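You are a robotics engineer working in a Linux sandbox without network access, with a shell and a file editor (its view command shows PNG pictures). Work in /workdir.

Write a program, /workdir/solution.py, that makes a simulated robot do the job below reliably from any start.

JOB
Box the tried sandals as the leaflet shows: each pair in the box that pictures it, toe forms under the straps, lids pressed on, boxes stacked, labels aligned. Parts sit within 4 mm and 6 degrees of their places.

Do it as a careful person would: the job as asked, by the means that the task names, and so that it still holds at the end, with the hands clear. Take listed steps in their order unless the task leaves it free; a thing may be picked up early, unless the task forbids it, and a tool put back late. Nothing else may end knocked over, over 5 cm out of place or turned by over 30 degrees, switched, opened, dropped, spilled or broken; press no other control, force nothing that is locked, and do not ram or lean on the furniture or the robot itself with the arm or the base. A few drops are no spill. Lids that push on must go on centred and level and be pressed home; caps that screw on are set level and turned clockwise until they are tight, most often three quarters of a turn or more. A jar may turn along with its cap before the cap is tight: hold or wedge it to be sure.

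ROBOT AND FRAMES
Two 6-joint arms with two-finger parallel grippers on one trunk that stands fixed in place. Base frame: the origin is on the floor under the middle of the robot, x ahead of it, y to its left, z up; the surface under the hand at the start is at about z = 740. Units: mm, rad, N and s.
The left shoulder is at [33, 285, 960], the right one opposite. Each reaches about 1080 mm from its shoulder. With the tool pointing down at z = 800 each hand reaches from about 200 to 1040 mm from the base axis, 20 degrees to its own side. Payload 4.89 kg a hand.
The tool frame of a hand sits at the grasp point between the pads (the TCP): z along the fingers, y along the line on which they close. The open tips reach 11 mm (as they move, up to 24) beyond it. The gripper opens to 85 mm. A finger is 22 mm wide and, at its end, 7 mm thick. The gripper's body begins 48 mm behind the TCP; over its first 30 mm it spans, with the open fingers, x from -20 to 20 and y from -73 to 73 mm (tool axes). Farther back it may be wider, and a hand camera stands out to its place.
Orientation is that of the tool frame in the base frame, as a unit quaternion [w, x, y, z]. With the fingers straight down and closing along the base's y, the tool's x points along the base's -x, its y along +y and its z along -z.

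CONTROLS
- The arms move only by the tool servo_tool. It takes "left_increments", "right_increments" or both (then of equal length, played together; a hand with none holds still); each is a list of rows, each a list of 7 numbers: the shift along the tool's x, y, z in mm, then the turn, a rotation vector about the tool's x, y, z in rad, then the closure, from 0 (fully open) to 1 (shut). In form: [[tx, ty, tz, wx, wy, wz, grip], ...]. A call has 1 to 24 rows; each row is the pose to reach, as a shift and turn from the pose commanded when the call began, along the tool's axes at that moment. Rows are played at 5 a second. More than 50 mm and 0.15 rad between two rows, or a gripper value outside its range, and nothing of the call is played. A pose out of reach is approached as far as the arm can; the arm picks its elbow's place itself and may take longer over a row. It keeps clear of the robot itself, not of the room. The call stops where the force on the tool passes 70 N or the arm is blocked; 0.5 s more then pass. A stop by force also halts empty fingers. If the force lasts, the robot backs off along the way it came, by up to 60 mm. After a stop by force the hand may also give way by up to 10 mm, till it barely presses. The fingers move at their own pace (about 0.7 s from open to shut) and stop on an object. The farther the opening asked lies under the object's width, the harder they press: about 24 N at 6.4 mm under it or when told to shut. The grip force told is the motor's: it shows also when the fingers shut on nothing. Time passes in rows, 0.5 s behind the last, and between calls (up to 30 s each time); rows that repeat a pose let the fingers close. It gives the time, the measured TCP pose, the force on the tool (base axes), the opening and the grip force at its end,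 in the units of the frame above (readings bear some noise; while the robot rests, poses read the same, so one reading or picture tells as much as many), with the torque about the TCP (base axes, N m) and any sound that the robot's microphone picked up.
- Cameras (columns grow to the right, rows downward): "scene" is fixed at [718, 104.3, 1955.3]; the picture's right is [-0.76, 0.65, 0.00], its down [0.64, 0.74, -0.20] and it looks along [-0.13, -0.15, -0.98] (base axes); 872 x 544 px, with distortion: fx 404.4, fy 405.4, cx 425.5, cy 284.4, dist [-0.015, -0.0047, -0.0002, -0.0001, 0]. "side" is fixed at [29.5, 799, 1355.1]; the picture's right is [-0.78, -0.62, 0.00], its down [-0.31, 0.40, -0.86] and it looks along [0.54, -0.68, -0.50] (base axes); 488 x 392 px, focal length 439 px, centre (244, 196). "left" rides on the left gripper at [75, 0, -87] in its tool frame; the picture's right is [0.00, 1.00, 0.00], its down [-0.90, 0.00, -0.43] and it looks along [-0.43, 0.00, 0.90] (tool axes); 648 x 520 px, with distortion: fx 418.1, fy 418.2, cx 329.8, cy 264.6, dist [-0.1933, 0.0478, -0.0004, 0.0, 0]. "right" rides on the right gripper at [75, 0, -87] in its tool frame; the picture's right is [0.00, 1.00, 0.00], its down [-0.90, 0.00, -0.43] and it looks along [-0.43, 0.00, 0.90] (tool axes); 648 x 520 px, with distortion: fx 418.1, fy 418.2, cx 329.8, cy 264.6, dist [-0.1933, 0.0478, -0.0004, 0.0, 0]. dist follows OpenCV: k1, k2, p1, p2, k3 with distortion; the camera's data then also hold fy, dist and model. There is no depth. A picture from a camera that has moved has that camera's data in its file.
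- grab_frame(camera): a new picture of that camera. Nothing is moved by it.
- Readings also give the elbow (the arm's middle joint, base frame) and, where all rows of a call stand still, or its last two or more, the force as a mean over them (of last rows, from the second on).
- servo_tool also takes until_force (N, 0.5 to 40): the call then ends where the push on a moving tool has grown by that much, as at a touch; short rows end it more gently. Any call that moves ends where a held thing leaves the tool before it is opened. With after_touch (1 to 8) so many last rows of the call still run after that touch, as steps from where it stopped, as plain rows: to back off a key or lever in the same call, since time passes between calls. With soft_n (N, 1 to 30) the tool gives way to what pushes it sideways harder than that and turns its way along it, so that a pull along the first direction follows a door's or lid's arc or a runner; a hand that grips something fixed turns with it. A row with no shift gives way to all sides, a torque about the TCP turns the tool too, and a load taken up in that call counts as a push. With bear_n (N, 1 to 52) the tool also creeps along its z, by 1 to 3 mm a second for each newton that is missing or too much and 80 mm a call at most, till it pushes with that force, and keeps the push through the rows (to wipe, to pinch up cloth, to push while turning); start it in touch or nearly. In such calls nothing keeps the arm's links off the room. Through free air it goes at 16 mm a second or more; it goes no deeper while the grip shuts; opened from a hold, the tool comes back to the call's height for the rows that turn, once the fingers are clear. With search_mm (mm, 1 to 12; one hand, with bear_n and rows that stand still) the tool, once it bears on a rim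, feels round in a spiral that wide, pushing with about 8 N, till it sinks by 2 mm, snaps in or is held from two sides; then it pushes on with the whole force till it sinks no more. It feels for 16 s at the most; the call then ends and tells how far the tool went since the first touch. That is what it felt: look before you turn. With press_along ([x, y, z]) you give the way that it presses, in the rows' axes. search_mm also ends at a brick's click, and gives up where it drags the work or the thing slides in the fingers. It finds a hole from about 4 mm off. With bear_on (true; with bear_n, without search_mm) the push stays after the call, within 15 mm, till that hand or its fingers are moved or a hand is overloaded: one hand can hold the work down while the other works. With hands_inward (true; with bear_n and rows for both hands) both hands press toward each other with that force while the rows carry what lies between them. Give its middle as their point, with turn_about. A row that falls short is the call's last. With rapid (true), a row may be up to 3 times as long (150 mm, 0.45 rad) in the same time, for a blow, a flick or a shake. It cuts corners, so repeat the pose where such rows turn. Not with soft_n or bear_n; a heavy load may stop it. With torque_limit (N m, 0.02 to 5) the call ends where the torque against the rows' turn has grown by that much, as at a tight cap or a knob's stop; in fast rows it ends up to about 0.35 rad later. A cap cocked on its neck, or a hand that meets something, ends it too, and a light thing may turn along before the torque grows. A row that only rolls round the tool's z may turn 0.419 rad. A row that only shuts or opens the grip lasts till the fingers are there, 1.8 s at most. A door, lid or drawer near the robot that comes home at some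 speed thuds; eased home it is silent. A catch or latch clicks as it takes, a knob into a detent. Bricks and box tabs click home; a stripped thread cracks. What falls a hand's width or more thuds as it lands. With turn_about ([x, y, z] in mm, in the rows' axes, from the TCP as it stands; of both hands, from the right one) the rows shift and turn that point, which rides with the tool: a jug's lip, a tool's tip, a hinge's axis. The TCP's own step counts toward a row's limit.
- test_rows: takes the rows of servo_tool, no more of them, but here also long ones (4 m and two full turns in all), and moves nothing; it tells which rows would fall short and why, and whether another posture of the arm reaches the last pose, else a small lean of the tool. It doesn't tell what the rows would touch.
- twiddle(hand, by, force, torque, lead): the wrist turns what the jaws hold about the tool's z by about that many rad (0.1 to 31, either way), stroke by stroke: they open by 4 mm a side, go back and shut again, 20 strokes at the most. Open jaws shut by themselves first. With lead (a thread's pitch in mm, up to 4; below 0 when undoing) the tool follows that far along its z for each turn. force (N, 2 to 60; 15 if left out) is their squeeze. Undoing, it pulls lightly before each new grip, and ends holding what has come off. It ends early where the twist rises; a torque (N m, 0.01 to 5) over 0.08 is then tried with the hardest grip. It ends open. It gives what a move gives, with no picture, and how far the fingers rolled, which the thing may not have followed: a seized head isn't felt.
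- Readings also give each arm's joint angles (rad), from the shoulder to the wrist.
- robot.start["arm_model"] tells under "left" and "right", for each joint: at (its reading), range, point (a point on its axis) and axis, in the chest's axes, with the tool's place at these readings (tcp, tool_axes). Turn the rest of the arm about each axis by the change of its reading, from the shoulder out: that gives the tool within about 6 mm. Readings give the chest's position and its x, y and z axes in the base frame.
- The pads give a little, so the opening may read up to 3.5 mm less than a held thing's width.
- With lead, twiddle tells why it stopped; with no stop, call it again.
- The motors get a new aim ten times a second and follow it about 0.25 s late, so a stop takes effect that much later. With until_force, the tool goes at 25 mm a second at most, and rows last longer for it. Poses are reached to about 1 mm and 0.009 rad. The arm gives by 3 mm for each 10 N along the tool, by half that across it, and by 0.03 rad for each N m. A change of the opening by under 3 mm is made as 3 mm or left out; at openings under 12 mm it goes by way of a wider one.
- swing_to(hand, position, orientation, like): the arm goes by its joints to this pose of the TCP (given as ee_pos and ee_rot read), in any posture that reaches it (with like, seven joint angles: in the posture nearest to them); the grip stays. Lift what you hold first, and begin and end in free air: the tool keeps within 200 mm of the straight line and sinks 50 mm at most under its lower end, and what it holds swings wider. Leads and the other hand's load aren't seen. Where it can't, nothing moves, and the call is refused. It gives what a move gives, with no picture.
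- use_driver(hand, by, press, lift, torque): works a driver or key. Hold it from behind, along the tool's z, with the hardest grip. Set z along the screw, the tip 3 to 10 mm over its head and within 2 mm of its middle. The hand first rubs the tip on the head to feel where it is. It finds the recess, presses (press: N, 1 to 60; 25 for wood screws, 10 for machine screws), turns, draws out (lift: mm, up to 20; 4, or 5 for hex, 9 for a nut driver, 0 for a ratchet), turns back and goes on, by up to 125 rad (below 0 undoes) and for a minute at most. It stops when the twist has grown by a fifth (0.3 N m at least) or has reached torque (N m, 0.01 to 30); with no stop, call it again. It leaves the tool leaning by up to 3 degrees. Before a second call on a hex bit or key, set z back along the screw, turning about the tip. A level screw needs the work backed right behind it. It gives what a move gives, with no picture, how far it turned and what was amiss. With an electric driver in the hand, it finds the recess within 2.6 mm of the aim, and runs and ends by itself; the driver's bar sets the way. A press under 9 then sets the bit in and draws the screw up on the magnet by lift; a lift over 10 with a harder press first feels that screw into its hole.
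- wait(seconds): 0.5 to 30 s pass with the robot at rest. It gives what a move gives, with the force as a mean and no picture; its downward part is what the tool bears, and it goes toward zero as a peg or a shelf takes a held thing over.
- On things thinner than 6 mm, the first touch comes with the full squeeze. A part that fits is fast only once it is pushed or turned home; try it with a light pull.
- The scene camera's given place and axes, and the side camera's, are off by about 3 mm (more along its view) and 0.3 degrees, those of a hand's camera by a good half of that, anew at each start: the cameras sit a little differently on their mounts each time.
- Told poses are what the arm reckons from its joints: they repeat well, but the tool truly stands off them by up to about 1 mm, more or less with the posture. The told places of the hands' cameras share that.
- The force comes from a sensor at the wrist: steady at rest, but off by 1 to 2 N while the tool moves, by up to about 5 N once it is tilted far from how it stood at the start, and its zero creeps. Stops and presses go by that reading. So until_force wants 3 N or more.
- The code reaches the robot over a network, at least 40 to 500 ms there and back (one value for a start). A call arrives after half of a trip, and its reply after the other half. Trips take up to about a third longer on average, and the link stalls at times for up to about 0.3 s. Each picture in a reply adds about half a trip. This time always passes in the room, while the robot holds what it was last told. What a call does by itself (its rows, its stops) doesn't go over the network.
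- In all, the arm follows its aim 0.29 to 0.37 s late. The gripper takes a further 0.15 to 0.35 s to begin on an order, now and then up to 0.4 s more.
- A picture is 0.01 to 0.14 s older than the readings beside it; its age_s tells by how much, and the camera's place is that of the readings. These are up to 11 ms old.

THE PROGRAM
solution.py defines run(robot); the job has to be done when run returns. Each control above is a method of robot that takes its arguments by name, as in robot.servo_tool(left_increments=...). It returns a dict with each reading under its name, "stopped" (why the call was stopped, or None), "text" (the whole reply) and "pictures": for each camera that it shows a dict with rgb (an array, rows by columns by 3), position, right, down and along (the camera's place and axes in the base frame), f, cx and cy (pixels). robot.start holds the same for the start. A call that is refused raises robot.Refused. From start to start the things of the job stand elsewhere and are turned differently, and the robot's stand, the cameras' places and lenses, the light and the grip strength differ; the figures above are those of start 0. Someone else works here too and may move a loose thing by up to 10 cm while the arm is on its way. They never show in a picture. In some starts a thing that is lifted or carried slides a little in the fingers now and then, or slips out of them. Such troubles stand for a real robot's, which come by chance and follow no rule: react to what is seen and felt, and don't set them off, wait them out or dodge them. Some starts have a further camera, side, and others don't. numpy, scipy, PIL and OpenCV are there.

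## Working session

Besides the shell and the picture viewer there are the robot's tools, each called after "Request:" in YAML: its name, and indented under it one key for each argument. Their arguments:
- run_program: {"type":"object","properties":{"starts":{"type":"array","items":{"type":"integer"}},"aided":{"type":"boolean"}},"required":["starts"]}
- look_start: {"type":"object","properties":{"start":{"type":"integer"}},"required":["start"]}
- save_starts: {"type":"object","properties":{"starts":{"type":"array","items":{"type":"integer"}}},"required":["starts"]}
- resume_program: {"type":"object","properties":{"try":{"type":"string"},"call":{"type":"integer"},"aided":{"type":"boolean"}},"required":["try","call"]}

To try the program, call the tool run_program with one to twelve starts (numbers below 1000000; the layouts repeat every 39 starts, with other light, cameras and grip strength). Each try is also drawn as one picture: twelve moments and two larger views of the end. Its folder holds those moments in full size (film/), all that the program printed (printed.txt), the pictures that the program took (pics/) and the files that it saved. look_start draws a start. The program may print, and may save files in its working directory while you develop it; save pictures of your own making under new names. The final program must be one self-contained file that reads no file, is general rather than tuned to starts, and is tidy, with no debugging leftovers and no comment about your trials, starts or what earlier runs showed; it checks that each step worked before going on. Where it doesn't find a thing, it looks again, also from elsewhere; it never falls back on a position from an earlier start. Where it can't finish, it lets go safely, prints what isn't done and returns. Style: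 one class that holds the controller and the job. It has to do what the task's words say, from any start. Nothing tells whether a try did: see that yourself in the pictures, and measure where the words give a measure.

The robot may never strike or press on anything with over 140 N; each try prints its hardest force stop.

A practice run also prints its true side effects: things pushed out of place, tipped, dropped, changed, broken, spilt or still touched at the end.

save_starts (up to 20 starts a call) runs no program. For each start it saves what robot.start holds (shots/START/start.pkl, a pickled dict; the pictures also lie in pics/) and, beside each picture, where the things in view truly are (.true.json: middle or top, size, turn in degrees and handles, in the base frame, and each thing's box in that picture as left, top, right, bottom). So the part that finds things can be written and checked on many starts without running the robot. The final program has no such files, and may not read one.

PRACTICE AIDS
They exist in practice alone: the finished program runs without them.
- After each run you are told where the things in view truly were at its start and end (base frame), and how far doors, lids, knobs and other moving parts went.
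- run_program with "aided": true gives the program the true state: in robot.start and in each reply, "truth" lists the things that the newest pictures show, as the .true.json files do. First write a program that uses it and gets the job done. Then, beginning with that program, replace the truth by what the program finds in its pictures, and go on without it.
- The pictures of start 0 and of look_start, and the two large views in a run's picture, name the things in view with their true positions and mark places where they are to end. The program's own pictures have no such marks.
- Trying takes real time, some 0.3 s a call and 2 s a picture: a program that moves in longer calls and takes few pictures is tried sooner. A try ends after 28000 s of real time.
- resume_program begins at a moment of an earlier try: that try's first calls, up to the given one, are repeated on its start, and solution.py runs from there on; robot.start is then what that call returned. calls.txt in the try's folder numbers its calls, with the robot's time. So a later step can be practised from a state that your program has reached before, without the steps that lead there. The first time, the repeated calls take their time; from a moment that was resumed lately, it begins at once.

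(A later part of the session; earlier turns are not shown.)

```bash
cd /workdir; wc -l sol.py wrap.py; sed -n 1,420p sol.py
```

```text
 1068 sol.py
   71 wrap.py
 1139 total
"""Boxes two pairs of sandals with their toe forms, closes the boxes and stacks them.

A pose is (x, y, z, yaw, pitch, roll) in mm and degrees, of the middle of a thing's underside.
A box's x points away from its label, a sandal's toward its toe, a lid's and a toe form's along their length.
"""
import re
from contextlib import suppress
from types import SimpleNamespace

import cv2
import numpy as np
from scipy.interpolate import CubicSpline
from scipy.spatial.transform import Rotation

HANDS = ('left', 'right')
SIDE = {'left': 1, 'right': -1}
DOWN = np.diag([-1.0, 1.0, -1.0])
CAMERA = np.array([75.0, 0.0, -87.0])

BOARD = 749.0
BOX_FLOOR, BOX_HEIGHT, LID_SEAT, LID_HEIGHT = 4.0, 96.0, 70.0, 28.0
FORM_START, FORM_ENTERED, FORM_HOME, FORM_OUTWARD = -58.0, 10.0, 23.5, 1.6
SANDAL_BERTH = 6.0
LEAN, WALL_LEAN = 10.0, 18.5

# How far a fit may stray from its guess, in each part of the pose.
FREE = (15, 15, 12, 10, 10, 10)
LEVEL = (15, 15, 0.01, 10, 0.01, 0.01)


def vec(*values):
    return np.array(values, float)


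def unit(vector):
    return vector / np.linalg.norm(vector)


def turn(yaw=0.0, pitch=0.0, roll=0.0):
    return Rotation.from_euler('ZYX', [yaw, pitch, roll], degrees=True).as_matrix()


def frame(point, axes):
    return np.append(point, Rotation.from_matrix(axes).as_euler('ZYX', degrees=True))


def world(pose, points):
    return np.asarray(points, float) @ turn(*pose[3:]).T + pose[:3]


def compose(parent, pose):
    return frame(world(parent, pose[:3]), turn(*parent[3:]) @ turn(*pose[3:]))


def relative(parent, pose):
    axes = turn(*parent[3:]).T
    return frame(axes @ (pose[:3] - parent[:3]), axes @ turn(*pose[3:]))


def facing(shape, pose, yaw):
    """The pose, turned by half where the shape looks the same that way and its x then lies nearer to the yaw."""
    flip = shape.period == 180 and abs(wrap(pose[3] - yaw)) > 90
    return compose(pose, vec(0, 0, 0, 180 * flip, 0, 0))


def tilt(pose):
    return np.degrees(np.arccos(min(turn(*pose[3:])[2, 2], 1)))


def best_of(fits):
    return max(fits, key=lambda fit: fit[1])


def apart(first, second):
    return np.linalg.norm(first[:2] - second[:2])


def wrap(angle, period=360.0):
    return (angle + period / 2) % period - period / 2


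def ramp(values, low, high):
    return np.clip((values - low) / (high - low), 0, 1)


def rectangle(length, width, z):
    return vec((1, 1, 1), (-1, 1, 1), (-1, -1, 1), (1, -1, 1)) * (length / 2, width / 2, z)


def oval(length, width, z):
    angles = np.linspace(0, 2 * np.pi, 48, endpoint=False)
    circle = np.column_stack([np.cos(angles), np.sin(angles), 0 * angles])
    return np.sign(circle) * np.abs(circle) ** 0.6 * (length / 2, width / 2, 0) + (0, 0, z)


def footbed(x):
    return np.interp(x, (-55, 20), (15.4, 11.7))


def on_footbed(x, y, yaw):
    """The pose of a toe form in its sandal's frame."""
    heel, toe = footbed(x - 25), footbed(x + 25)
    return vec(x, y, (heel + toe) / 2 + 0.4, yaw, np.degrees((heel - toe) / 50), 0)


def tip_length(opening):
    return np.sqrt(57.5 ** 2 - (opening / 2 - 5.5) ** 2) - 33


# Shares from 0 to 1, by log(red / green), log(blue / green) and log(green), all taken against the boxes' grey.
COLOURS = {
    'navy': lambda u, v, g: (np.maximum(ramp(v, 0.05, 0.12), ramp(-g, 0.9, 1.3) * ramp(v, -0.16, -0.08))
                             * ramp(u, -0.4, -0.25) * ramp(-u, -0.25, -0.15)),
    'grey': lambda u, v, g: ramp(-np.abs(u / 2 - v - 0.03), -0.2, -0.14) * ramp(g, -1.5, -1.1),
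    'beige': lambda u, v, g: ramp(u / 2 - v, 0.03, 0.06) * ramp(v - u / 2, -0.24, -0.16) * ramp(g, -1.1, -0.7),
    'sole': lambda u, v, g: ramp(u, 0.22, 0.32) * ramp(-v - u, -0.1, 0.05),
    'coral': lambda u, v, g: ramp(u, 0.35, 0.5) * ramp(u + v, 0.1, 0.3),
    'teal': lambda u, v, g: ramp(-u, 0.2, 0.35),
}


def colour(name, tone):
    return COLOURS[name](*np.moveaxis(tone, -1, 0))


def sandal_shape(strap, foot):
    """The shape of the left (foot 1) or right (foot -1) sandal of a pair, built round its stitch line."""
    knots = vec((-110.9, 6.0), (-83.5, 20.2), (-66.8, 21.5), (-14.9, 26.7), (2.4, 29.2), (36.6, 32.8), (69.6, 29.3),
                (85.0, 23.2), (110.9, -12.5), (94.3, -26.9), (52.9, -31.9), (44.9, -32.0), (29.0, -27.3),
                (-23.1, -16.0), (-49.5, -19.3), (-83.1, -19.7), (-91.1, -19.2), (-110.3, -7.5), (-110.9, 6.0))
    run = np.append(0, np.cumsum(np.linalg.norm(np.diff(knots, axis=0), axis=1)))
    spline = CubicSpline(run, knots * (1 if strap == 'coral' else 230 / 239), bc_type='periodic')
    marks = np.linspace(0, run[-1], 120, endpoint=False)

    def outline(margin):
        x, y = (spline(marks) + margin * spline(marks, 1)[:, ::-1] * (-1, 1)).T
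        return np.column_stack([x, y * foot, footbed(x)])

    if strap == 'coral':
        crown, grasp = rectangle(56, 40, 45) + (35, 0, 0), vec(35.5, 0, 49, 90 + 4 * foot, 0, 0)
        soft, width = 70.3, 62.8
    else:
        crown, grasp = oval(22, 22, 47) + (32, 0, 0), vec(31, 3 * foot, 49, 90 - 1.2 * foot, 0, 0)
        soft, width = 43.2, 38.4
    return SimpleNamespace(
        name=f"{strap} {'left' if foot > 0 else 'right'} sandal", foot=foot, period=360, proof=0.42,
        rough=('footbed', outline(4.5)), fine=('stitch', outline(0)), grasp=grasp, width=width, squeeze=width - 8, opening=85,
        soft=soft, play=(1, 6, 4, 3, 1.5, 5), least_slide=0.7, swings=(0, -7, -14, -21, -28, 7), sag=35,
        layers=[('sole', 0.4, outline(-1), 0), ('sole', -0.3, outline(13), 2), (strap, 0.3, crown, 0)])


def variant(shape, **changes):
    return SimpleNamespace(**{**vars(shape), **changes})


def squashed(shape, width):
    """The shape as it looks in the fingers, which shorten a soft thing."""
    if not shape.soft:
        return shape
    middle, scale = vec(shape.grasp[0], 0, 0), vec(width / shape.soft, 1, 1)
    rough, fine = ((cue, middle + (points - middle) * scale) for cue, points in (shape.rough, shape.fine))
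    return variant(shape, rough=rough, fine=fine)


def plain_shape(name, cue, rings, **more):
    outline = (cue, np.vstack(rings))
    return SimpleNamespace(name=name, period=180, rough=outline, fine=outline, **more)


# A shape's layers are (colour, weight, outline, stroke or 0 to fill); proof is the share of its outline a fit must find.
BOX = plain_shape('box', 'lining', [rectangle(295.4, 169.2, 82)], proof=0.6,
                  grasp=vec(0, -86, 70, 0, 0, 0), width=3, squeeze=0, opening=26, soft=None, play=(6, 3, 6, 2, 5, 5), least_slide=2.5, swings=(0,), sag=20,
                  layers=[('navy', 0.3, rectangle(298, 172, 96), 1), ('grey', 0.5, rectangle(268, 146, 96), 3),
                          ('grey', -0.2, rectangle(298, 172, 96), 1)])
WALLS = plain_shape('box', 'outside', [rectangle(299, 173.4, 0), rectangle(299, 173.4, BOX_HEIGHT)])
LID = plain_shape('lid', 'outside', [rectangle(306.4, 180.4, 0), rectangle(306.4, 180.4, LID_HEIGHT)], proof=0.65,
                  layers=[('navy', 0.3, rectangle(296, 170, 28), 0), ('navy', 0.4, rectangle(296, 170, 28), 2),
                          ('navy', -0.3, rectangle(326, 200, 28), 2)])
CLOSED = variant(LID, name='closed box', proof=0.45)
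FORM = plain_shape('toe form', 'form',
                   [oval(70 - inset, 41.3 - inset, z) for inset, z in ((0, 2.5), (0, 7), (4.5, 14), (7.5, 17), (15, 18))],
                   proof=0.6, grasp=vec(0, 0, 17.5, 90, 0, 0), width=68.3, squeeze=64, opening=83, soft=69, play=(0.3, 6, 3, 1, 0.5, 1), least_slide=2.5, swings=(0,), sag=0,
                   layers=[('beige', 0.55, oval(60, 31, 13), 0), ('beige', -0.45, oval(86, 57, 13), 2)])
TUCKED_FORM = plain_shape('toe form', 'shaded', [FORM.fine[1]])


class Packer:
    """Controls the robot and does the job."""

    def __init__(self, robot):
        self.robot = robot
        self.state = robot.start
        self.aim = {hand: self.tool(hand) for hand in HANDS}
        self.opening = {hand: 85.3 for hand in HANDS}
        self.mount = {hand: np.zeros(6) for hand in HANDS}
        self.white = {hand: vec(0.04, -0.07, 5.0) for hand in HANDS}
        self.ceiling = BOARD + BOX_HEIGHT + 2
        self.coral = self.lagoon = None
        self.overview = []
        self.settled = []
        self.base = {}
        self.load = None
        self.lid_route = []
        self.lid_fast = False

    # Arms

    def tool(self, hand):
        w, x, y, z = self.state[hand + '_ee_rot']
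        return vec(*self.state[hand + '_ee_pos']), Rotation.from_quat([x, y, z, w]).as_matrix()

    def force(self, hand):
        return vec(*self.state[hand + '_force'])

    @staticmethod
    def heading(hand, point):
        """The tool's yaw at which the wrist is in the middle of its range."""
        x, y = point[0] - 60, point[1] - 420 * SIDE[hand]
        return np.degrees(np.arctan2(y, x) + SIDE[hand] * np.arcsin(133 / max(np.hypot(x, y), 140)))

    def reachable(self, hand, point, axes=DOWN):
        """The point, drawn toward the arm's base as far as the reach demands."""
        point = vec(*point)
        while True:
            x, y, z = point - 242 * axes[:, 2] - (60, 420 * SIDE[hand], 960)
            if np.hypot(np.sqrt(max(x * x + y * y - 133 ** 2, 100 ** 2)) - 100, z) < 800:
                return point
            point -= turn(self.heading(hand, point)) @ vec(4, 0, 0)

    def line(self, hand, start, goal, step=40.0, count=1):
        """Tool poses from start to goal, turning the way round that the wrist allows."""
        ends = [frame(point, axes @ DOWN) for point, axes in (start, goal)]
        for end in ends:
            end[3] = self.heading(hand, end) + wrap(end[3] - self.heading(hand, end))
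        change = ends[1] - ends[0]
        count = int(np.ceil(max(count, np.linalg.norm(change[:3]) / step, np.linalg.norm(change[3:]) / 7.5)))
        poses = [ends[0] + change * k / count for k in range(1, count + 1)]
        return [(pose[:3], turn(*pose[3:]) @ DOWN) for pose in poses]

    def row(self, hand, shift, rotation):
        axes = self.aim[hand][1]
        closure = np.clip(1 - self.opening[hand] / 85.3, 0, 1)
        return [float(value) for value in (*axes.T @ shift, *axes.T @ rotation, closure)]

    def servo(self, rows, **options):
        try:
            self.state = self.robot.servo_tool(**{hand + '_increments': rows[hand] for hand in rows}, **options)
        except self.robot.Refused as refusal:
            raise RuntimeError(f'a move was refused: {refusal}') from refusal
        for sound in re.findall(r'\b(snap|pop)\b', self.state['text']):
            self.lid_fast = sound == 'snap'
        for hand in rows:
            point, axes = self.tool(hand)
            force = self.force(hand)
            self.aim[hand] = point - vec(0.15, 0.15, 0.3) * force * (np.abs(force) > 3), axes
        if self.state['stopped'] and 'until_force' not in options:
            raise RuntimeError(self.state['stopped'])

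    def play(self, paths, **options):
        """Follows a path with each hand named; tells whether a touch ended it early."""
        length = max(map(len, paths.values()))
        size = int(np.ceil(length / np.ceil(length / 24)))
        for first in range(0, length, size):
            parts = {hand: path[first:first + size] for hand, path in paths.items()}
            self.servo({hand: [self.row(hand, point - self.aim[hand][0],
                                        Rotation.from_matrix(axes @ self.aim[hand][1].T).as_rotvec())
                               for point, axes in part] for hand, part in parts.items()}, **options)
            if self.state['stopped']:
                return True
        return False

    def move(self, goals, step=40.0, **options):
        count = max(len(self.line(hand, self.aim[hand], goal, step)) for hand, goal in goals.items())
        paths = {hand: self.line(hand, self.aim[hand], goal, step, count) for hand, goal in goals.items()}
        return self.play({hand: path + path[-1:] for hand, path in paths.items()}, **options)

    def travel(self, goals, hanging=25.0):
        """Goes up, across and down, so that what hangs under the tool passes over everything."""
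        def lifted(hand, point, axes):
            height = self.ceiling + hanging + 18
            return (self.reachable(hand, (*point[:2], height), axes) if point[2] < height else point), axes

        routes = {hand: [self.aim[hand], lifted(hand, *self.aim[hand]), lifted(hand, *goal), goal] for hand, goal in goals.items()}
        step = 30.0 if self.load else 45.0
        paths = {hand: [] for hand in goals}
        for leg in range(3):
            count = max(len(self.line(hand, *route[leg:leg + 2], step)) for hand, route in routes.items())
            for hand, route in routes.items():
                paths[hand] += self.line(hand, *route[leg:leg + 2], step, count)
        self.play({hand: path + path[-1:] * 3 for hand, path in paths.items()})

    def set_opening(self, hands, opening):
        for hand in hands:
            self.opening[hand] = opening
        self.play({hand: [self.aim[hand]] * 3 for hand in hands})

    def park(self, *hands):
        goals = {hand: (vec(330, 560 * SIDE[hand], 1080), DOWN) for hand in hands}
        goals = {hand: goal for hand, goal in goals.items() if np.linalg.norm(self.aim[hand][0] - goal[0]) > 10}
        if goals:
            self.travel(goals)

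    # Pictures

    def picture(self, hand):
        """A hand camera's picture as logarithmic tones, with the fingers blanked out."""
        shot = self.robot.grab_frame(camera=hand)['pictures'][hand]
        left, _, right = np.linalg.svd(vec(shot['right'], shot['down'], shot['along']))
        red, green, blue = np.log(cv2.GaussianBlur(shot['rgb'].astype(np.float32), (0, 0), 0.7) + 4).transpose(2, 0, 1)
        view = SimpleNamespace(hand=hand, origin=vec(*shot['position']), axes=left @ right,
                               focal=vec(shot['f'], shot.get('fy', shot['f'])), centre=vec(shot['cx'], shot['cy']),
                               lens=shot.get('dist', [0] * 5), tone=np.dstack([red - green, blue - green, green]))
        point, axes = self.tool(hand)
        gap, tip = self.state[hand + '_width'] / 2, tip_length(self.state[hand + '_width'])
        pad = (gap - 2, tip + 2), (gap + 9, tip + 2), (gap - 2, tip - 42), (gap + 14, tip - 42)
        link = (gap - 2, tip - 40), (gap + 22, tip - 40), (66, -66), (gap / 2, -66)
        hidden = np.zeros(green.shape, np.uint8)
        for side in (1, -1):
            for half, section in ((12, pad), (14, link)):
                corners = vec(*[(x, side * y, z) for x in (-half, half) for y, z in section])
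                pixels = np.clip(self.project(view, point + corners @ axes.T), -3000, 3000)
                cv2.fillConvexPoly(hidden, cv2.convexHull(pixels.astype(np.int32)), 1)
        view.tone[hidden > 0] = np.nan
        return view

    def look_from(self, hand, camera, yaw):
        self.park(*(other for other in HANDS if other != hand))
        axes = turn(yaw) @ DOWN
        point = camera - axes @ CAMERA
        point[2] = max(point[2], self.ceiling + 43)
        self.travel({hand: (self.reachable(hand, point), axes)})
        return self.picture(hand)

    def look_at(self, hand, point, distance, yaw):
        distance = max(distance, self.ceiling + 130 - point[2])
        return self.look_from(hand, point[:3] + turn(yaw) @ vec(-0.22, 0, 1) * distance, yaw)

    def rays(self, view, points):
        local = world(self.mount[view.hand], (points - view.origin) @ view.axes.T)
        return local[..., :2] / np.maximum(local[..., 2:], 1)

    def project(self, view, points):
        rays = self.rays(view, points)
        k1, k2, p1, p2, k3 = view.lens
        square = np.minimum((rays ** 2).sum(-1, keepdims=True), 2.0)
        bent = rays * (1 + square * (k1 + square * (k2 + square * k3)) + 2 * rays @ vec([p2], [p1])) + square * (p2, p1)
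        return bent * view.focal + view.centre

    def sample(self, view, pixels):
        maps = pixels.reshape(len(pixels), -1, 2).astype(np.float32)
        tone = cv2.remap(view.tone, maps, None, cv2.INTER_LINEAR, borderValue=(np.nan,) * 3)
        return tone.reshape(*pixels.shape[:-1], 3) - self.white[view.hand]

    def patch(self, view, pose, half_length, half_width, z):
        """The tones that a picture shows on a level rectangle in a thing's frame."""
        x, y = np.meshgrid(np.arange(-half_length, half_length, 4), np.arange(-half_width, half_width, 4))
        return self.sample(view, self.project(view, world(pose, np.dstack([x, y, 0 * x + z]))))

    @staticmethod
    def evidence(cue, tone):
        """Strength of a cue along profiles that run outward across an outline; 1 is just enough."""
        def at(shift):
            return tone[:, 4 + shift:tone.shape[1] - 4 + shift]

        lighter = (np.exp(at(1)[..., 2]) - np.exp(at(-1)[..., 2])) / 0.06
        if cue == 'outside':
            warmer = np.maximum((at(1) - at(-1)) @ vec(0.5, -1, 0) / 0.12, 0) ** 0.3
            return np.maximum(lighter, warmer) * colour('navy', at(-2)) * (1 - colour('navy', at(3)))
        if cue == 'lining':
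            return -lighter * colour('navy', at(2)) * (1 - colour('navy', at(-3)))
        if cue == 'stitch':
            inner, middle, outer = (np.exp(at(shift) @ vec(0, 1, 1)) for shift in (-2, 0, 2))
            return (2 * middle / (inner + outer) - 1) / 0.06 * colour('sole', at(-4)) * colour('sole', (at(3) + at(4)) / 2)
        uncovered = 1 - np.maximum(colour('coral', at(4)), colour('teal', at(4)))
        if cue == 'footbed':
            return (at(-1) - at(1))[..., 0] / 0.05 * colour('sole', at(-3)) * (1 - colour('sole', at(4))) * uncovered
        if cue == 'shaded':
            bare = 1 - np.maximum.reduce([colour(name, at(-4)) for name in ('sole', 'coral', 'teal')])
            return (at(-1) - at(1)) @ vec(0, 1, 1) / 0.1 * bare * uncovered
        step = (at(1) + at(2) - at(-1) - at(-2)) @ vec(0.25, -0.5, 0)
        warmth = at(-4) @ vec(0.5, -1, 0)
        inside = ramp(warmth, 0.03, 0.06) * np.where(step > 0, ramp(-warmth, -0.32, -0.25), ramp(-warmth, -0.2, -0.15))
        return np.abs(step) / 0.035 * inside * (1 - colour('beige', at(4))) * uncovered

    def trace(self, view, cue, corners, pose, reach):
        """Points of an outline that a picture shows, their normals and pixels there, and how many were in view."""
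        rays = self.rays(view, world(pose, corners)).astype(np.float32)
        order = cv2.convexHull(rays, returnPoints=False)[:, 0] if cue in ('outside', 'form', 'shaded') else np.arange(len(rays))
        sense = np.sign(cv2.contourArea(rays[order], oriented=True))
        order = np.append(order, order[0])
        run = np.append(0, np.cumsum(np.linalg.norm(np.diff(rays[order], axis=0), axis=1)))
        marks = np.linspace(0, run[-1], int(np.clip(run[-1] / 0.012, 50, 900)), endpoint=False)
        points, ahead = (np.column_stack([np.interp(marks + lead, run, axis) for axis in corners[order].T]) for lead in (0, 0.001))
        pixels = self.project(view, world(pose, points))
        along = self.project(view, world(pose, ahead)) - pixels
        along /= np.linalg.norm(along, axis=1, keepdims=True) + 1e-9
        normals = along[:, ::-1] * (sense, -sense)
        offsets = np.arange(-reach - 5, reach + 6)
        grid = (pixels[:, None, None] + offsets[:, None, None] * normals[:, None, None]
                + np.arange(-3, 4)[:, None] * along[:, None, None])
        strength = self.evidence(cue, self.sample(view, grid).mean(2))
        in_view = np.isfinite(strength[:, reach + 1]).sum()
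        strength = np.nan_to_num(strength)
        inner = strength[:, 1:-1]
        peaks = np.where((inner > 1) & (inner >= strength[:, :-2]) & (inner >= strength[:, 2:]), inner, 0)
        best = 1 + np.argmax(np.sqrt(peaks) / (1 + (offsets[5:-5] / reach) ** 2), axis=1)
        before, peak, after = (strength[np.arange(len(best)), best + k] for k in (-1, 0, 1))
        shift = best - reach - 1 + (after - before) / np.maximum(4 * peak - 2 * before - 2 * after, 1e-6)
        found = peaks.any(1)
        return points[found], normals[found], (pixels + shift[:, None] * normals)[found], in_view

    def fit(self, shape, guess, views, slack, calibrate=False):
        """The pose that lays a shape's outline on the pictures, and the least share of it that one of them bears out."""
        hand = views[0].hand
        start = np.append(np.zeros(6), self.mount[hand] if calibrate else [])
        stiffness = np.diag(1 / vec(*slack, 2, 2, 2, 0.25, 0.25, 0.25)[:len(start)] ** 2)

        def errors(values):
            if calibrate:
                self.mount[hand] = values[6:]
```

```bash
cd /workdir; sed -n 420,800p sol.py
```

```text
                self.mount[hand] = values[6:]
            pose = compose(guess, values[:6])
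            return [((self.project(view, world(pose, points)) - seen) * normals).sum(1)
                    for view, points, normals, seen, _ in matches]

        values = start
        for reach in (20, 14, 9, 6, 4, 3, 3):
            outline = shape.rough if reach > 10 else shape.fine
            matches = [(view, *self.trace(view, *outline, compose(guess, values[:6]), reach)) for view in views]
            for scale in (reach / 3, reach / 6):
                error, *nudged = (np.concatenate(errors(values + 0.01 * nudge)) for nudge in np.eye(len(values) + 1)[:, 1:])
                slopes = (np.array(nudged) - error) / 0.01
                weighted = slopes * 0.25 / (1 + (error / scale) ** 2)
                values = values - np.linalg.solve(weighted @ slopes.T + stiffness, weighted @ error + stiffness @ (values - start))
        shares = [np.sum(np.abs(error) < 1.2) / max(match[-1], 30) for error, match in zip(errors(values), matches)]
        return compose(guess, values[:6]), min(shares)

    def measure(self, shape, guess, views, floor, rigour=1.0):
        """The pose of a thing near a guess, made exact where it lies level on the floor given; None if it isn't there."""
        free, free_proof = self.fit(shape, guess, views, FREE)
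        pose, proof = best_of(self.fit(shape, vec(*start[:2], floor, start[3], 0, 0), views, LEVEL) for start in (guess, free))
        doubt = 0.6 if shape is FORM and floor > BOARD + 10 else 0.85 if shape in (FORM, CLOSED) else 1
        if (tilt(free) > 2 or abs(free[2] - floor) > 3.5) and proof < doubt * free_proof:
            pose = free
        return pose if max(proof, free_proof) > rigour * shape.proof else None

    def search(self, shape, views, centre, radius):
        """Level poses round a centre, at its height, where the pictures show a shape's colours; the best first."""
        cell = 3.0
        span = np.arange(-radius - 165, radius + 166, cell)
        ground = np.stack([*np.meshgrid(centre[0] + span, centre[1] + span), np.full((len(span),) * 2, centre[2])], -1)
        charts = []
        for name, _, corners, _ in shape.layers:
            points = ground + (0, 0, corners[:, 2].mean())
            total, weights = 0, 1e-4
            for view in views:
                share = colour(name, self.sample(view, self.project(view, points)))
                steep = ((view.origin[2] - points[..., 2]) / np.linalg.norm(view.origin - points, axis=-1)) ** 8
                total, weights = total + np.nan_to_num(2 * share - 1) * steep, weights + np.isfinite(share) * steep
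            charts.append((total / weights).astype(np.float32))
        best, best_yaw = np.full(ground.shape[:2], -1.0), np.zeros(ground.shape[:2])
        for yaw in range(0, shape.period, 10 if shape is FORM else 5):
            score = 0
            for chart, (_, weight, corners, stroke) in zip(charts, shape.layers):
                half = int(np.linalg.norm(corners[:, :2], axis=1).max() / cell) + 3
                stencil = np.zeros((2 * half + 1,) * 2, np.float32)
                drawn = [np.round(((corners @ turn(yaw).T)[:, :2] / cell + half) * 16).astype(np.int32)]
                if stroke:
                    cv2.polylines(stencil, drawn, True, 1, stroke, shift=4)
                else:
                    cv2.fillPoly(stencil, drawn, 1, shift=4)
                score = score + weight * cv2.filter2D(chart, -1, stencil / stencil.sum(), borderType=cv2.BORDER_CONSTANT)
            best_yaw[score > best] = yaw
            best = np.maximum(best, score)
        best[np.abs(ground - centre[:3]).max(-1) > radius] = -1
        poses, enough = [], max(0.4, 0.7 * best.max() if shape is not BOX else 0)
        while len(poses) < 6 and best.max() > enough:
            spot = np.unravel_index(best.argmax(), best.shape)
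            poses.append(vec(*ground[spot], best_yaw[spot], 0, 0))
            best[np.linalg.norm(ground - ground[spot], axis=-1) < 0.9 * np.ptp(shape.fine[1][:, 1])] = -1
        return poses

    # Finding things

    def survey(self):
        self.overview = []
        for x, pitch in ((330, 0), (560, 0), (760, -6)):
            self.travel({hand: (vec(x, 250 * SIDE[hand], 1110), turn(0, pitch) @ DOWN) for hand in HANDS})
            self.overview += [self.picture(hand) for hand in HANDS]

    @staticmethod
    def nearer_hand(pose):
        return 'left' if pose[1] > 0 else 'right'

    def grasp_for(self, hand, shape, pose):
        """The tool's pose in a thing's frame, the other way round where the wrist demands it."""
        grasp = shape.grasp.copy()
        if shape is BOX:
            grasp[1] *= np.sign(-SIDE[hand] * np.cos(np.radians(pose[3])))
        tool = compose(pose, grasp)
        if abs(wrap(tool[3] - self.heading(hand, tool))) > (165 if shape.period == 360 else 90):
            grasp[3] += 180
        return grasp

    def inspect(self, hand, shape, guess):
        """Looks at a thing from close by, and follows it if it lies elsewhere; gives its pose, or None, and the picture."""
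        for _ in range(3):
            if shape in (BOX, LID, CLOSED):
                yaw = guess[3] + 90 + 180 * round((self.heading(hand, guess) - guess[3] - 90) / 180)
                view = self.look_at(hand, world(guess, (0, 0, BOX_HEIGHT if shape is BOX else LID_HEIGHT)), 275, yaw)
            else:
                view = self.look_at(hand, guess, 250, guess[3] + self.grasp_for(hand, shape, guess)[3])
            pose = self.measure(shape, guess, [view], guess[2])
            if pose is None:
                poses = (self.measure(shape, start, [view], guess[2]) for start in self.search(shape, [view], guess, 130))
                pose = next((pose for pose in poses if pose is not None and not self.is_settled(shape, pose)), None)
            if pose is None:
                break
            moved, guess = apart(pose, guess), facing(shape, pose, guess[3])
            if moved < 20:
                return guess, view
        return None, view

    def is_settled(self, shape, pose):
        return any(kind is shape and apart(pose, place) < 35 for kind, place in self.settled)

    def forget(self, shape, pose):
        """Blanks a thing out of the overview."""
        for view in self.overview:
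            pixels = np.clip(self.project(view, world(pose, shape.rough[1])), -3000, 3000)
            cv2.fillConvexPoly(view.tone, cv2.convexHull(pixels.astype(np.int32)), (np.nan,) * 3)

    def candidates(self, shape, guess, near, radius):
        """Places to look for a thing: where it should be, where the overview shows one, and so again after a new survey."""
        if guess is not None:
            yield guess
        for fresh in (False, True):
            if fresh:
                self.survey()
            for level in (BOARD, self.ceiling - BOX_HEIGHT - 2, self.ceiling - 20)[:1 + 2 * fresh]:
                poses = self.search(shape, self.overview, vec(*near[:2], level), radius)
                yield from sorted((pose for pose in poses if not self.is_settled(shape, pose)), key=lambda pose: apart(pose, near))

    def find(self, shape, guess, near, hand=None, radius=700):
        """Gives the hand that saw a thing, its pose and the picture."""
        for place in self.candidates(shape, guess, near, radius):
            looker = hand if hand and apart(place, near) < 150 else self.nearer_hand(place)
            pose, view = self.inspect(looker, shape, place)
            if pose is not None:
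                self.forget(shape, pose)
                return looker, facing(shape, pose, (near if guess is None else guess)[3]), view
        raise LookupError(f'no {shape.name} was found')

    def refresh(self, hand, thing):
        """Measures a box or a boxed sandal anew with this hand's camera."""
        thing.pose = self.find(thing.shape, thing.pose, thing.pose, hand, 130)[1]
        return thing.pose

    def read_label(self, box):
        """Turns a box's frame to have the label at its back; tells how much more coral than teal the label shows."""
        hand = self.nearer_hand(box.pose)
        face = np.stack(np.meshgrid([-150], np.arange(-55, 56), np.arange(15, 70)), -1)[:, 0]
        for half_turn in (0, 180):
            pose = box.pose + (0, 0, 0, half_turn, 0, 0)
            camera = world(pose, (-235, 0, 260)) + (0, 70 * SIDE[hand], 0)
            view = self.look_from(hand, camera, pose[3])
            tone = self.sample(view, self.project(view, world(pose, face)))
            if np.nanmean(colour('navy', tone)) < 0.5:
                box.pose = pose
                return np.nanmean(colour('coral', tone) - colour('teal', tone))
        raise LookupError('no label was found on a box')

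    def calibrate(self, hand, box):
        """Learns the camera's colour cast and how it sits on the hand, from views of the empty box."""
        views = []
        box.pose = vec(*box.pose[:2], BOARD, box.pose[3], 0, 0)
        for distance, yaw in ((280, 90), (330, 0), (280, -90), (190, -90)):
            views.append(self.look_at(hand, world(box.pose, (0, 0, BOX_HEIGHT)), distance, box.pose[3] + yaw))
            box.pose, proof = self.fit(BOX, box.pose, views, LEVEL)
        self.white[hand] += np.nanmedian(self.patch(views[0], box.pose, 100, 50, BOX_FLOOR), (0, 1))
        box.pose, proof = self.fit(BOX, box.pose, views, LEVEL, calibrate=True)
        if proof < 0.6:
            raise RuntimeError('the views of the box do not agree')

    def find_boxes(self):
        self.survey()
        boxes = []
        for guess in self.search(BOX, self.overview, vec(600, 0, BOARD), 620)[:2]:
            guess[3] = wrap(guess[3], 180)
            boxes.append(SimpleNamespace(shape=BOX, pose=guess))
            self.refresh(self.nearer_hand(guess), boxes[-1])
        if len(boxes) < 2:
            raise LookupError('two boxes were not found')
        self.lagoon, self.coral = sorted(boxes, key=self.read_label)
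        for hand in HANDS:
            self.calibrate(hand, self.coral)

    # Handling with one hand

    @staticmethod
    def tool_at(pose, rise=0.0):
        return pose[:3] + (0, 0, rise), turn(*pose[3:]) @ DOWN

    def held_pose(self, hand, grasp):
        point, axes = self.tool(hand)
        return compose(frame(point, axes @ DOWN), relative(grasp, np.zeros(6)))

    def holding(self):
        width = self.state[self.load.hand + '_width']
        return abs(width - self.load.shape.width) < 7 and width > self.opening[self.load.hand] + 1.2

    def pick(self, hand, shape, pose, view, home):
        """Takes a thing after a last look from just above it; home is where to put it back if it can't be placed."""
        self.opening[hand] = shape.opening
        grasp = self.grasp_for(hand, shape, pose)
        above = compose(pose, grasp)
        self.travel({hand: self.tool_at(vec(*above[:4], 0, 0), 55)})
        pose = self.measure(shape, pose, [view, self.picture(hand)], pose[2], 0.5)
        if pose is None:
            raise RuntimeError(f'the {shape.name} has moved')
        tool = compose(pose, grasp)
        self.move({hand: self.tool_at(compose(tool, vec(0, 0, 45, 0, 0, 0)))})
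        self.move({hand: self.tool_at(tool)}, step=5, until_force=6)
        if np.linalg.norm(self.tool(hand)[0] - tool[:3]) > 4:
            raise RuntimeError(f'something is in the way to the {shape.name}')
        self.set_opening([hand], shape.squeeze)
        point, axes = self.tool(hand)
        self.load = SimpleNamespace(hand=hand, shape=shape, home=home, bias=np.zeros(6), hanging=grasp[2] + 8 + shape.sag,
                                    grasp=relative(pose, frame(point, axes @ DOWN)))
        if shape in (FORM, BOX):
            self.load.bias = self.load_offset()
        else:
            self.check_load()

    def load_offset(self):
        """How far off its expected pose the held thing appears in a picture; nought for a form or box that can't be made out."""
        load = self.load
        if not self.holding():
            raise RuntimeError(f'the {load.shape.name} is not in the fingers')
        view = self.picture(load.hand)
        shape = squashed(load.shape, self.state[load.hand + '_width'])
        expected = compose(self.held_pose(load.hand, load.grasp), load.bias)
        pivot = shape.grasp * (1, 1, 1, 0, 0, 0)
        starts = (compose(compose(expected, pivot + (0, 0, 0, 0, pitch, 0)), -pivot) for pitch in shape.swings)
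        pose, proof = best_of(self.fit(shape, start, [view], shape.play) for start in starts)
        if proof < 0.3 and load.shape not in (FORM, BOX):
            raise RuntimeError(f'the {shape.name} is not seen in the fingers')
        return relative(expected, pose) * (proof > shape.proof)

    def check_load(self):
        """Makes up for a slide of the held thing in the fingers."""
        slide = self.load_offset()
        if max(np.linalg.norm(slide[:3]), np.linalg.norm(slide[3:])) > self.load.shape.least_slide:
            self.load.grasp = relative(slide, self.load.grasp)

    def set_down(self, goal):
        """Carries the held thing to a goal, correcting for how it sits at each stage, and lets go of it there."""
        def over(rise, aside=0.0):
            return {hand: self.tool_at(compose(compose(goal, vec(0, aside, 0, 0, 0, 0)), load.grasp), rise)}

        load, hand = self.load, self.load.hand
        if load.shape is FORM and abs(wrap(load.grasp[3] - 90)) > 90:
            goal = compose(goal, vec(0, 0, 0, 180, 0, 0))
        hover, berth = self.ceiling + 22 - goal[2], 0 if load.shape in (FORM, BOX) else -SANDAL_BERTH
        self.travel(over(hover, berth), load.hanging)
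        for _ in range(3):
            self.check_load()
            self.move(over(hover, berth))
            if not self.move(over(9, berth), step=5, until_force=5):
                break
            if load.shape is BOX:
                load.grasp[2] = self.tool(hand)[0][2] - goal[2]
                break
            point, axes = self.aim[hand]
            self.move({hand: (point + (0, 0, goal[2] + hover - self.held_pose(hand, load.grasp)[2]), axes)})
        else:
            raise RuntimeError(f'something is in the way of the {load.shape.name}')
        self.check_load()
        self.move(over(5), step=3, until_force=6)
        self.move(over(-0.3), step=2, until_force=5)
        self.release()

    def release(self):
        load, self.load = self.load, None
        self.let_go(load.hand, min(load.shape.width + 18, load.shape.opening))

    def let_go(self, hand, opening):
        if opening != self.opening[hand]:
            self.set_opening([hand], opening)
        point, axes = self.aim[hand]
        self.move({hand: (point - 30 * axes[:, 2], axes)}, step=10)

    def put_back(self):
        """Returns what is still held to where it came from; tells where the thing was last held."""
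        load, hand = self.load, self.load.hand
        tool = compose(load.home, load.grasp)
        if self.holding():
            try:
                self.travel({hand: self.tool_at(tool, 25 + load.shape.sag)}, load.hanging)
                self.move({hand: self.tool_at(tool)}, step=4, until_force=5)
            except RuntimeError:
                if self.holding() and self.tool(hand)[0][2] > tool[2] + 30:
                    raise
        last = self.held_pose(hand, load.grasp)
        self.release()
        return last

    def recover(self):
        """Empties the hands and lifts them clear; tells where a thing that they had was last held."""
        last = self.return_lid() if self.lid_route else self.put_back() if self.load else None
        goals = {hand: ((*point[:2], max(point[2], self.ceiling + 45)), axes) for hand, (point, axes) in self.aim.items()}
        self.move({hand: (self.reachable(hand, *goal), goal[1]) for hand, goal in goals.items()})
        return last

    def install(self, shape, target, near, limits, guess=None):
        """Brings a thing to the goal that target(hand) measures, and takes it again until it is seen to lie there."""
        hand, home, allowance = None, None, np.zeros(6)
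        for attempt in range(8):
            try:
                hand, pose, view = self.find(shape, guess, near, hand)
                guess, goal = pose, target(hand)
                error = relative(goal, pose)
                error[3] = wrap(error[3], 180 if shape is FORM else 360)
                miss = np.linalg.norm(error[[0, 1, 3]] / limits)
                if miss < 1 + attempt / 7 and abs(error[2]) < 3 and tilt(error) < 5:
                    return hand, pose
                allowance -= error * (0.5, 0.5, 0, 0.5, 0, 0) * (miss < 2.5)
                if home is None or apart(pose, goal) > 150:
                    home = pose
                self.pick(hand, shape, pose, view, home)
                self.set_down(compose(goal, allowance))
                guess = goal
            except RuntimeError:
                lost = self.recover()
                if lost is not None:
                    guess = vec(*lost[:2], near[2] if apart(lost, near) < 90 else BOARD, lost[3], 0, 0)
        raise RuntimeError(f'the {shape.name} could not be put in its place')

    # Toe forms

    def form_in_sandal(self, hand, sandal):
        """Looks under the straps from the heel; gives the form's pose in the sandal's frame, or None."""
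        self.opening[hand] = 85.3
        for camera in ((-115, 0, 200), (-95, 0, 215)):
            view = self.look_from(hand, world(sandal.pose, camera), sandal.pose[3])
            pose, proof = self.fit(sandal.shape, sandal.pose, [view], LEVEL)
            sandal.pose = pose if proof > 0.25 else self.refresh(hand, sandal)
            guesses = (compose(sandal.pose, on_footbed(x, sandal.form_place[1], 0)) for x in np.arange(FORM_HOME, -70, -13.5))
            form, proof = best_of(self.fit(TUCKED_FORM, guess, [view], (6, 2.5, 0.05, 2.5, 0.1, 0.1)) for guess in guesses)
            if proof > 0.15:
                return relative(sandal.pose, form)
        return None

    def beside_wall(self, hand, sandal, form, tips, opening):
        """The tool's pose with its tips at a point of a form's frame, closing across the form and leaning off the box's wall."""
        pose = compose(compose(sandal.pose, form), vec(*tips, 0, 0, WALL_LEAN))
        flip = abs(wrap(pose[3] - self.heading(hand, pose))) > 90
        return self.tool_at(compose(pose, vec(0, 0, tip_length(opening), 180 * flip, 0, 0)))

    def descend(self, hand, point, axes):
        """Comes to a pose along the tool's own axis; tells whether it got there."""
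        self.travel({hand: (point - 40 * axes[:, 2], axes)})
        self.move({hand: (point, axes)}, step=5, until_force=5)
        return np.linalg.norm(self.tool(hand)[0] - point) < 3

    def lead_form(self, hand, sandal, form):
        """Takes a form by its flanks, which squares it, and leads it in until the fingers near the straps."""
        def tool(x, y, yaw=0.0, rise=0.0):
            return self.beside_wall(hand, sandal, on_footbed(x, y, yaw), (-27, -1.2, 8.6 + rise), 36)

        self.opening[hand] = 44
        with suppress(RuntimeError):
            if self.descend(hand, *tool(*form[[0, 1, 3]])):
                self.set_opening([hand], 31.5)
            if self.state[hand + '_width'] > 32.5 > self.opening[hand]:
                way = [tool(x, sandal.form_place[1], 0, 1.5) for x in np.linspace(form[0], FORM_ENTERED, 14)]
                self.play({hand: way + [tool(FORM_ENTERED, sandal.form_place[1])] * 2})
        self.let_go(hand, 42)

    def push_form(self, hand, sandal, form):
        """Pushes a form the rest of its way with the side of the shut fingers."""
        def tool(x):
            return self.beside_wall(hand, sandal, vec(x, sandal.form_place[1], footbed(x - 50), 0, 0, 0), (-45.4, 0, 3.8), 0)

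        self.opening[hand], home = 0, sandal.form_place[0]
        with suppress(RuntimeError):
            if self.descend(hand, *tool(form[0] - 7)):
                self.play({hand: [tool(x) for x in (*np.arange(home, form[0] - 7, -2.5)[::-1], home, home, home - 3, home - 6)]})
        self.let_go(hand, 0)

    def insert_form(self, sandal):
        start = on_footbed(FORM_START, sandal.form_place[1], 0) * (1, 1, 1, 1, 0, 1)
        hand = form = None
        for attempt in range(8):
            if form is None:
                hand, pose = self.install(FORM, lambda hand: compose(self.refresh(hand, sandal), start), compose(sandal.pose, start), (7, 3, 5))
                form = facing(FORM, relative(sandal.pose, pose), 0)
            astray = abs(form[1] - sandal.form_place[1]) > 2 + attempt / 2
            if form[0] < FORM_ENTERED - 6 or form[0] < FORM_ENTERED + 2 and astray:
                self.lead_form(hand, sandal, form)
            else:
```

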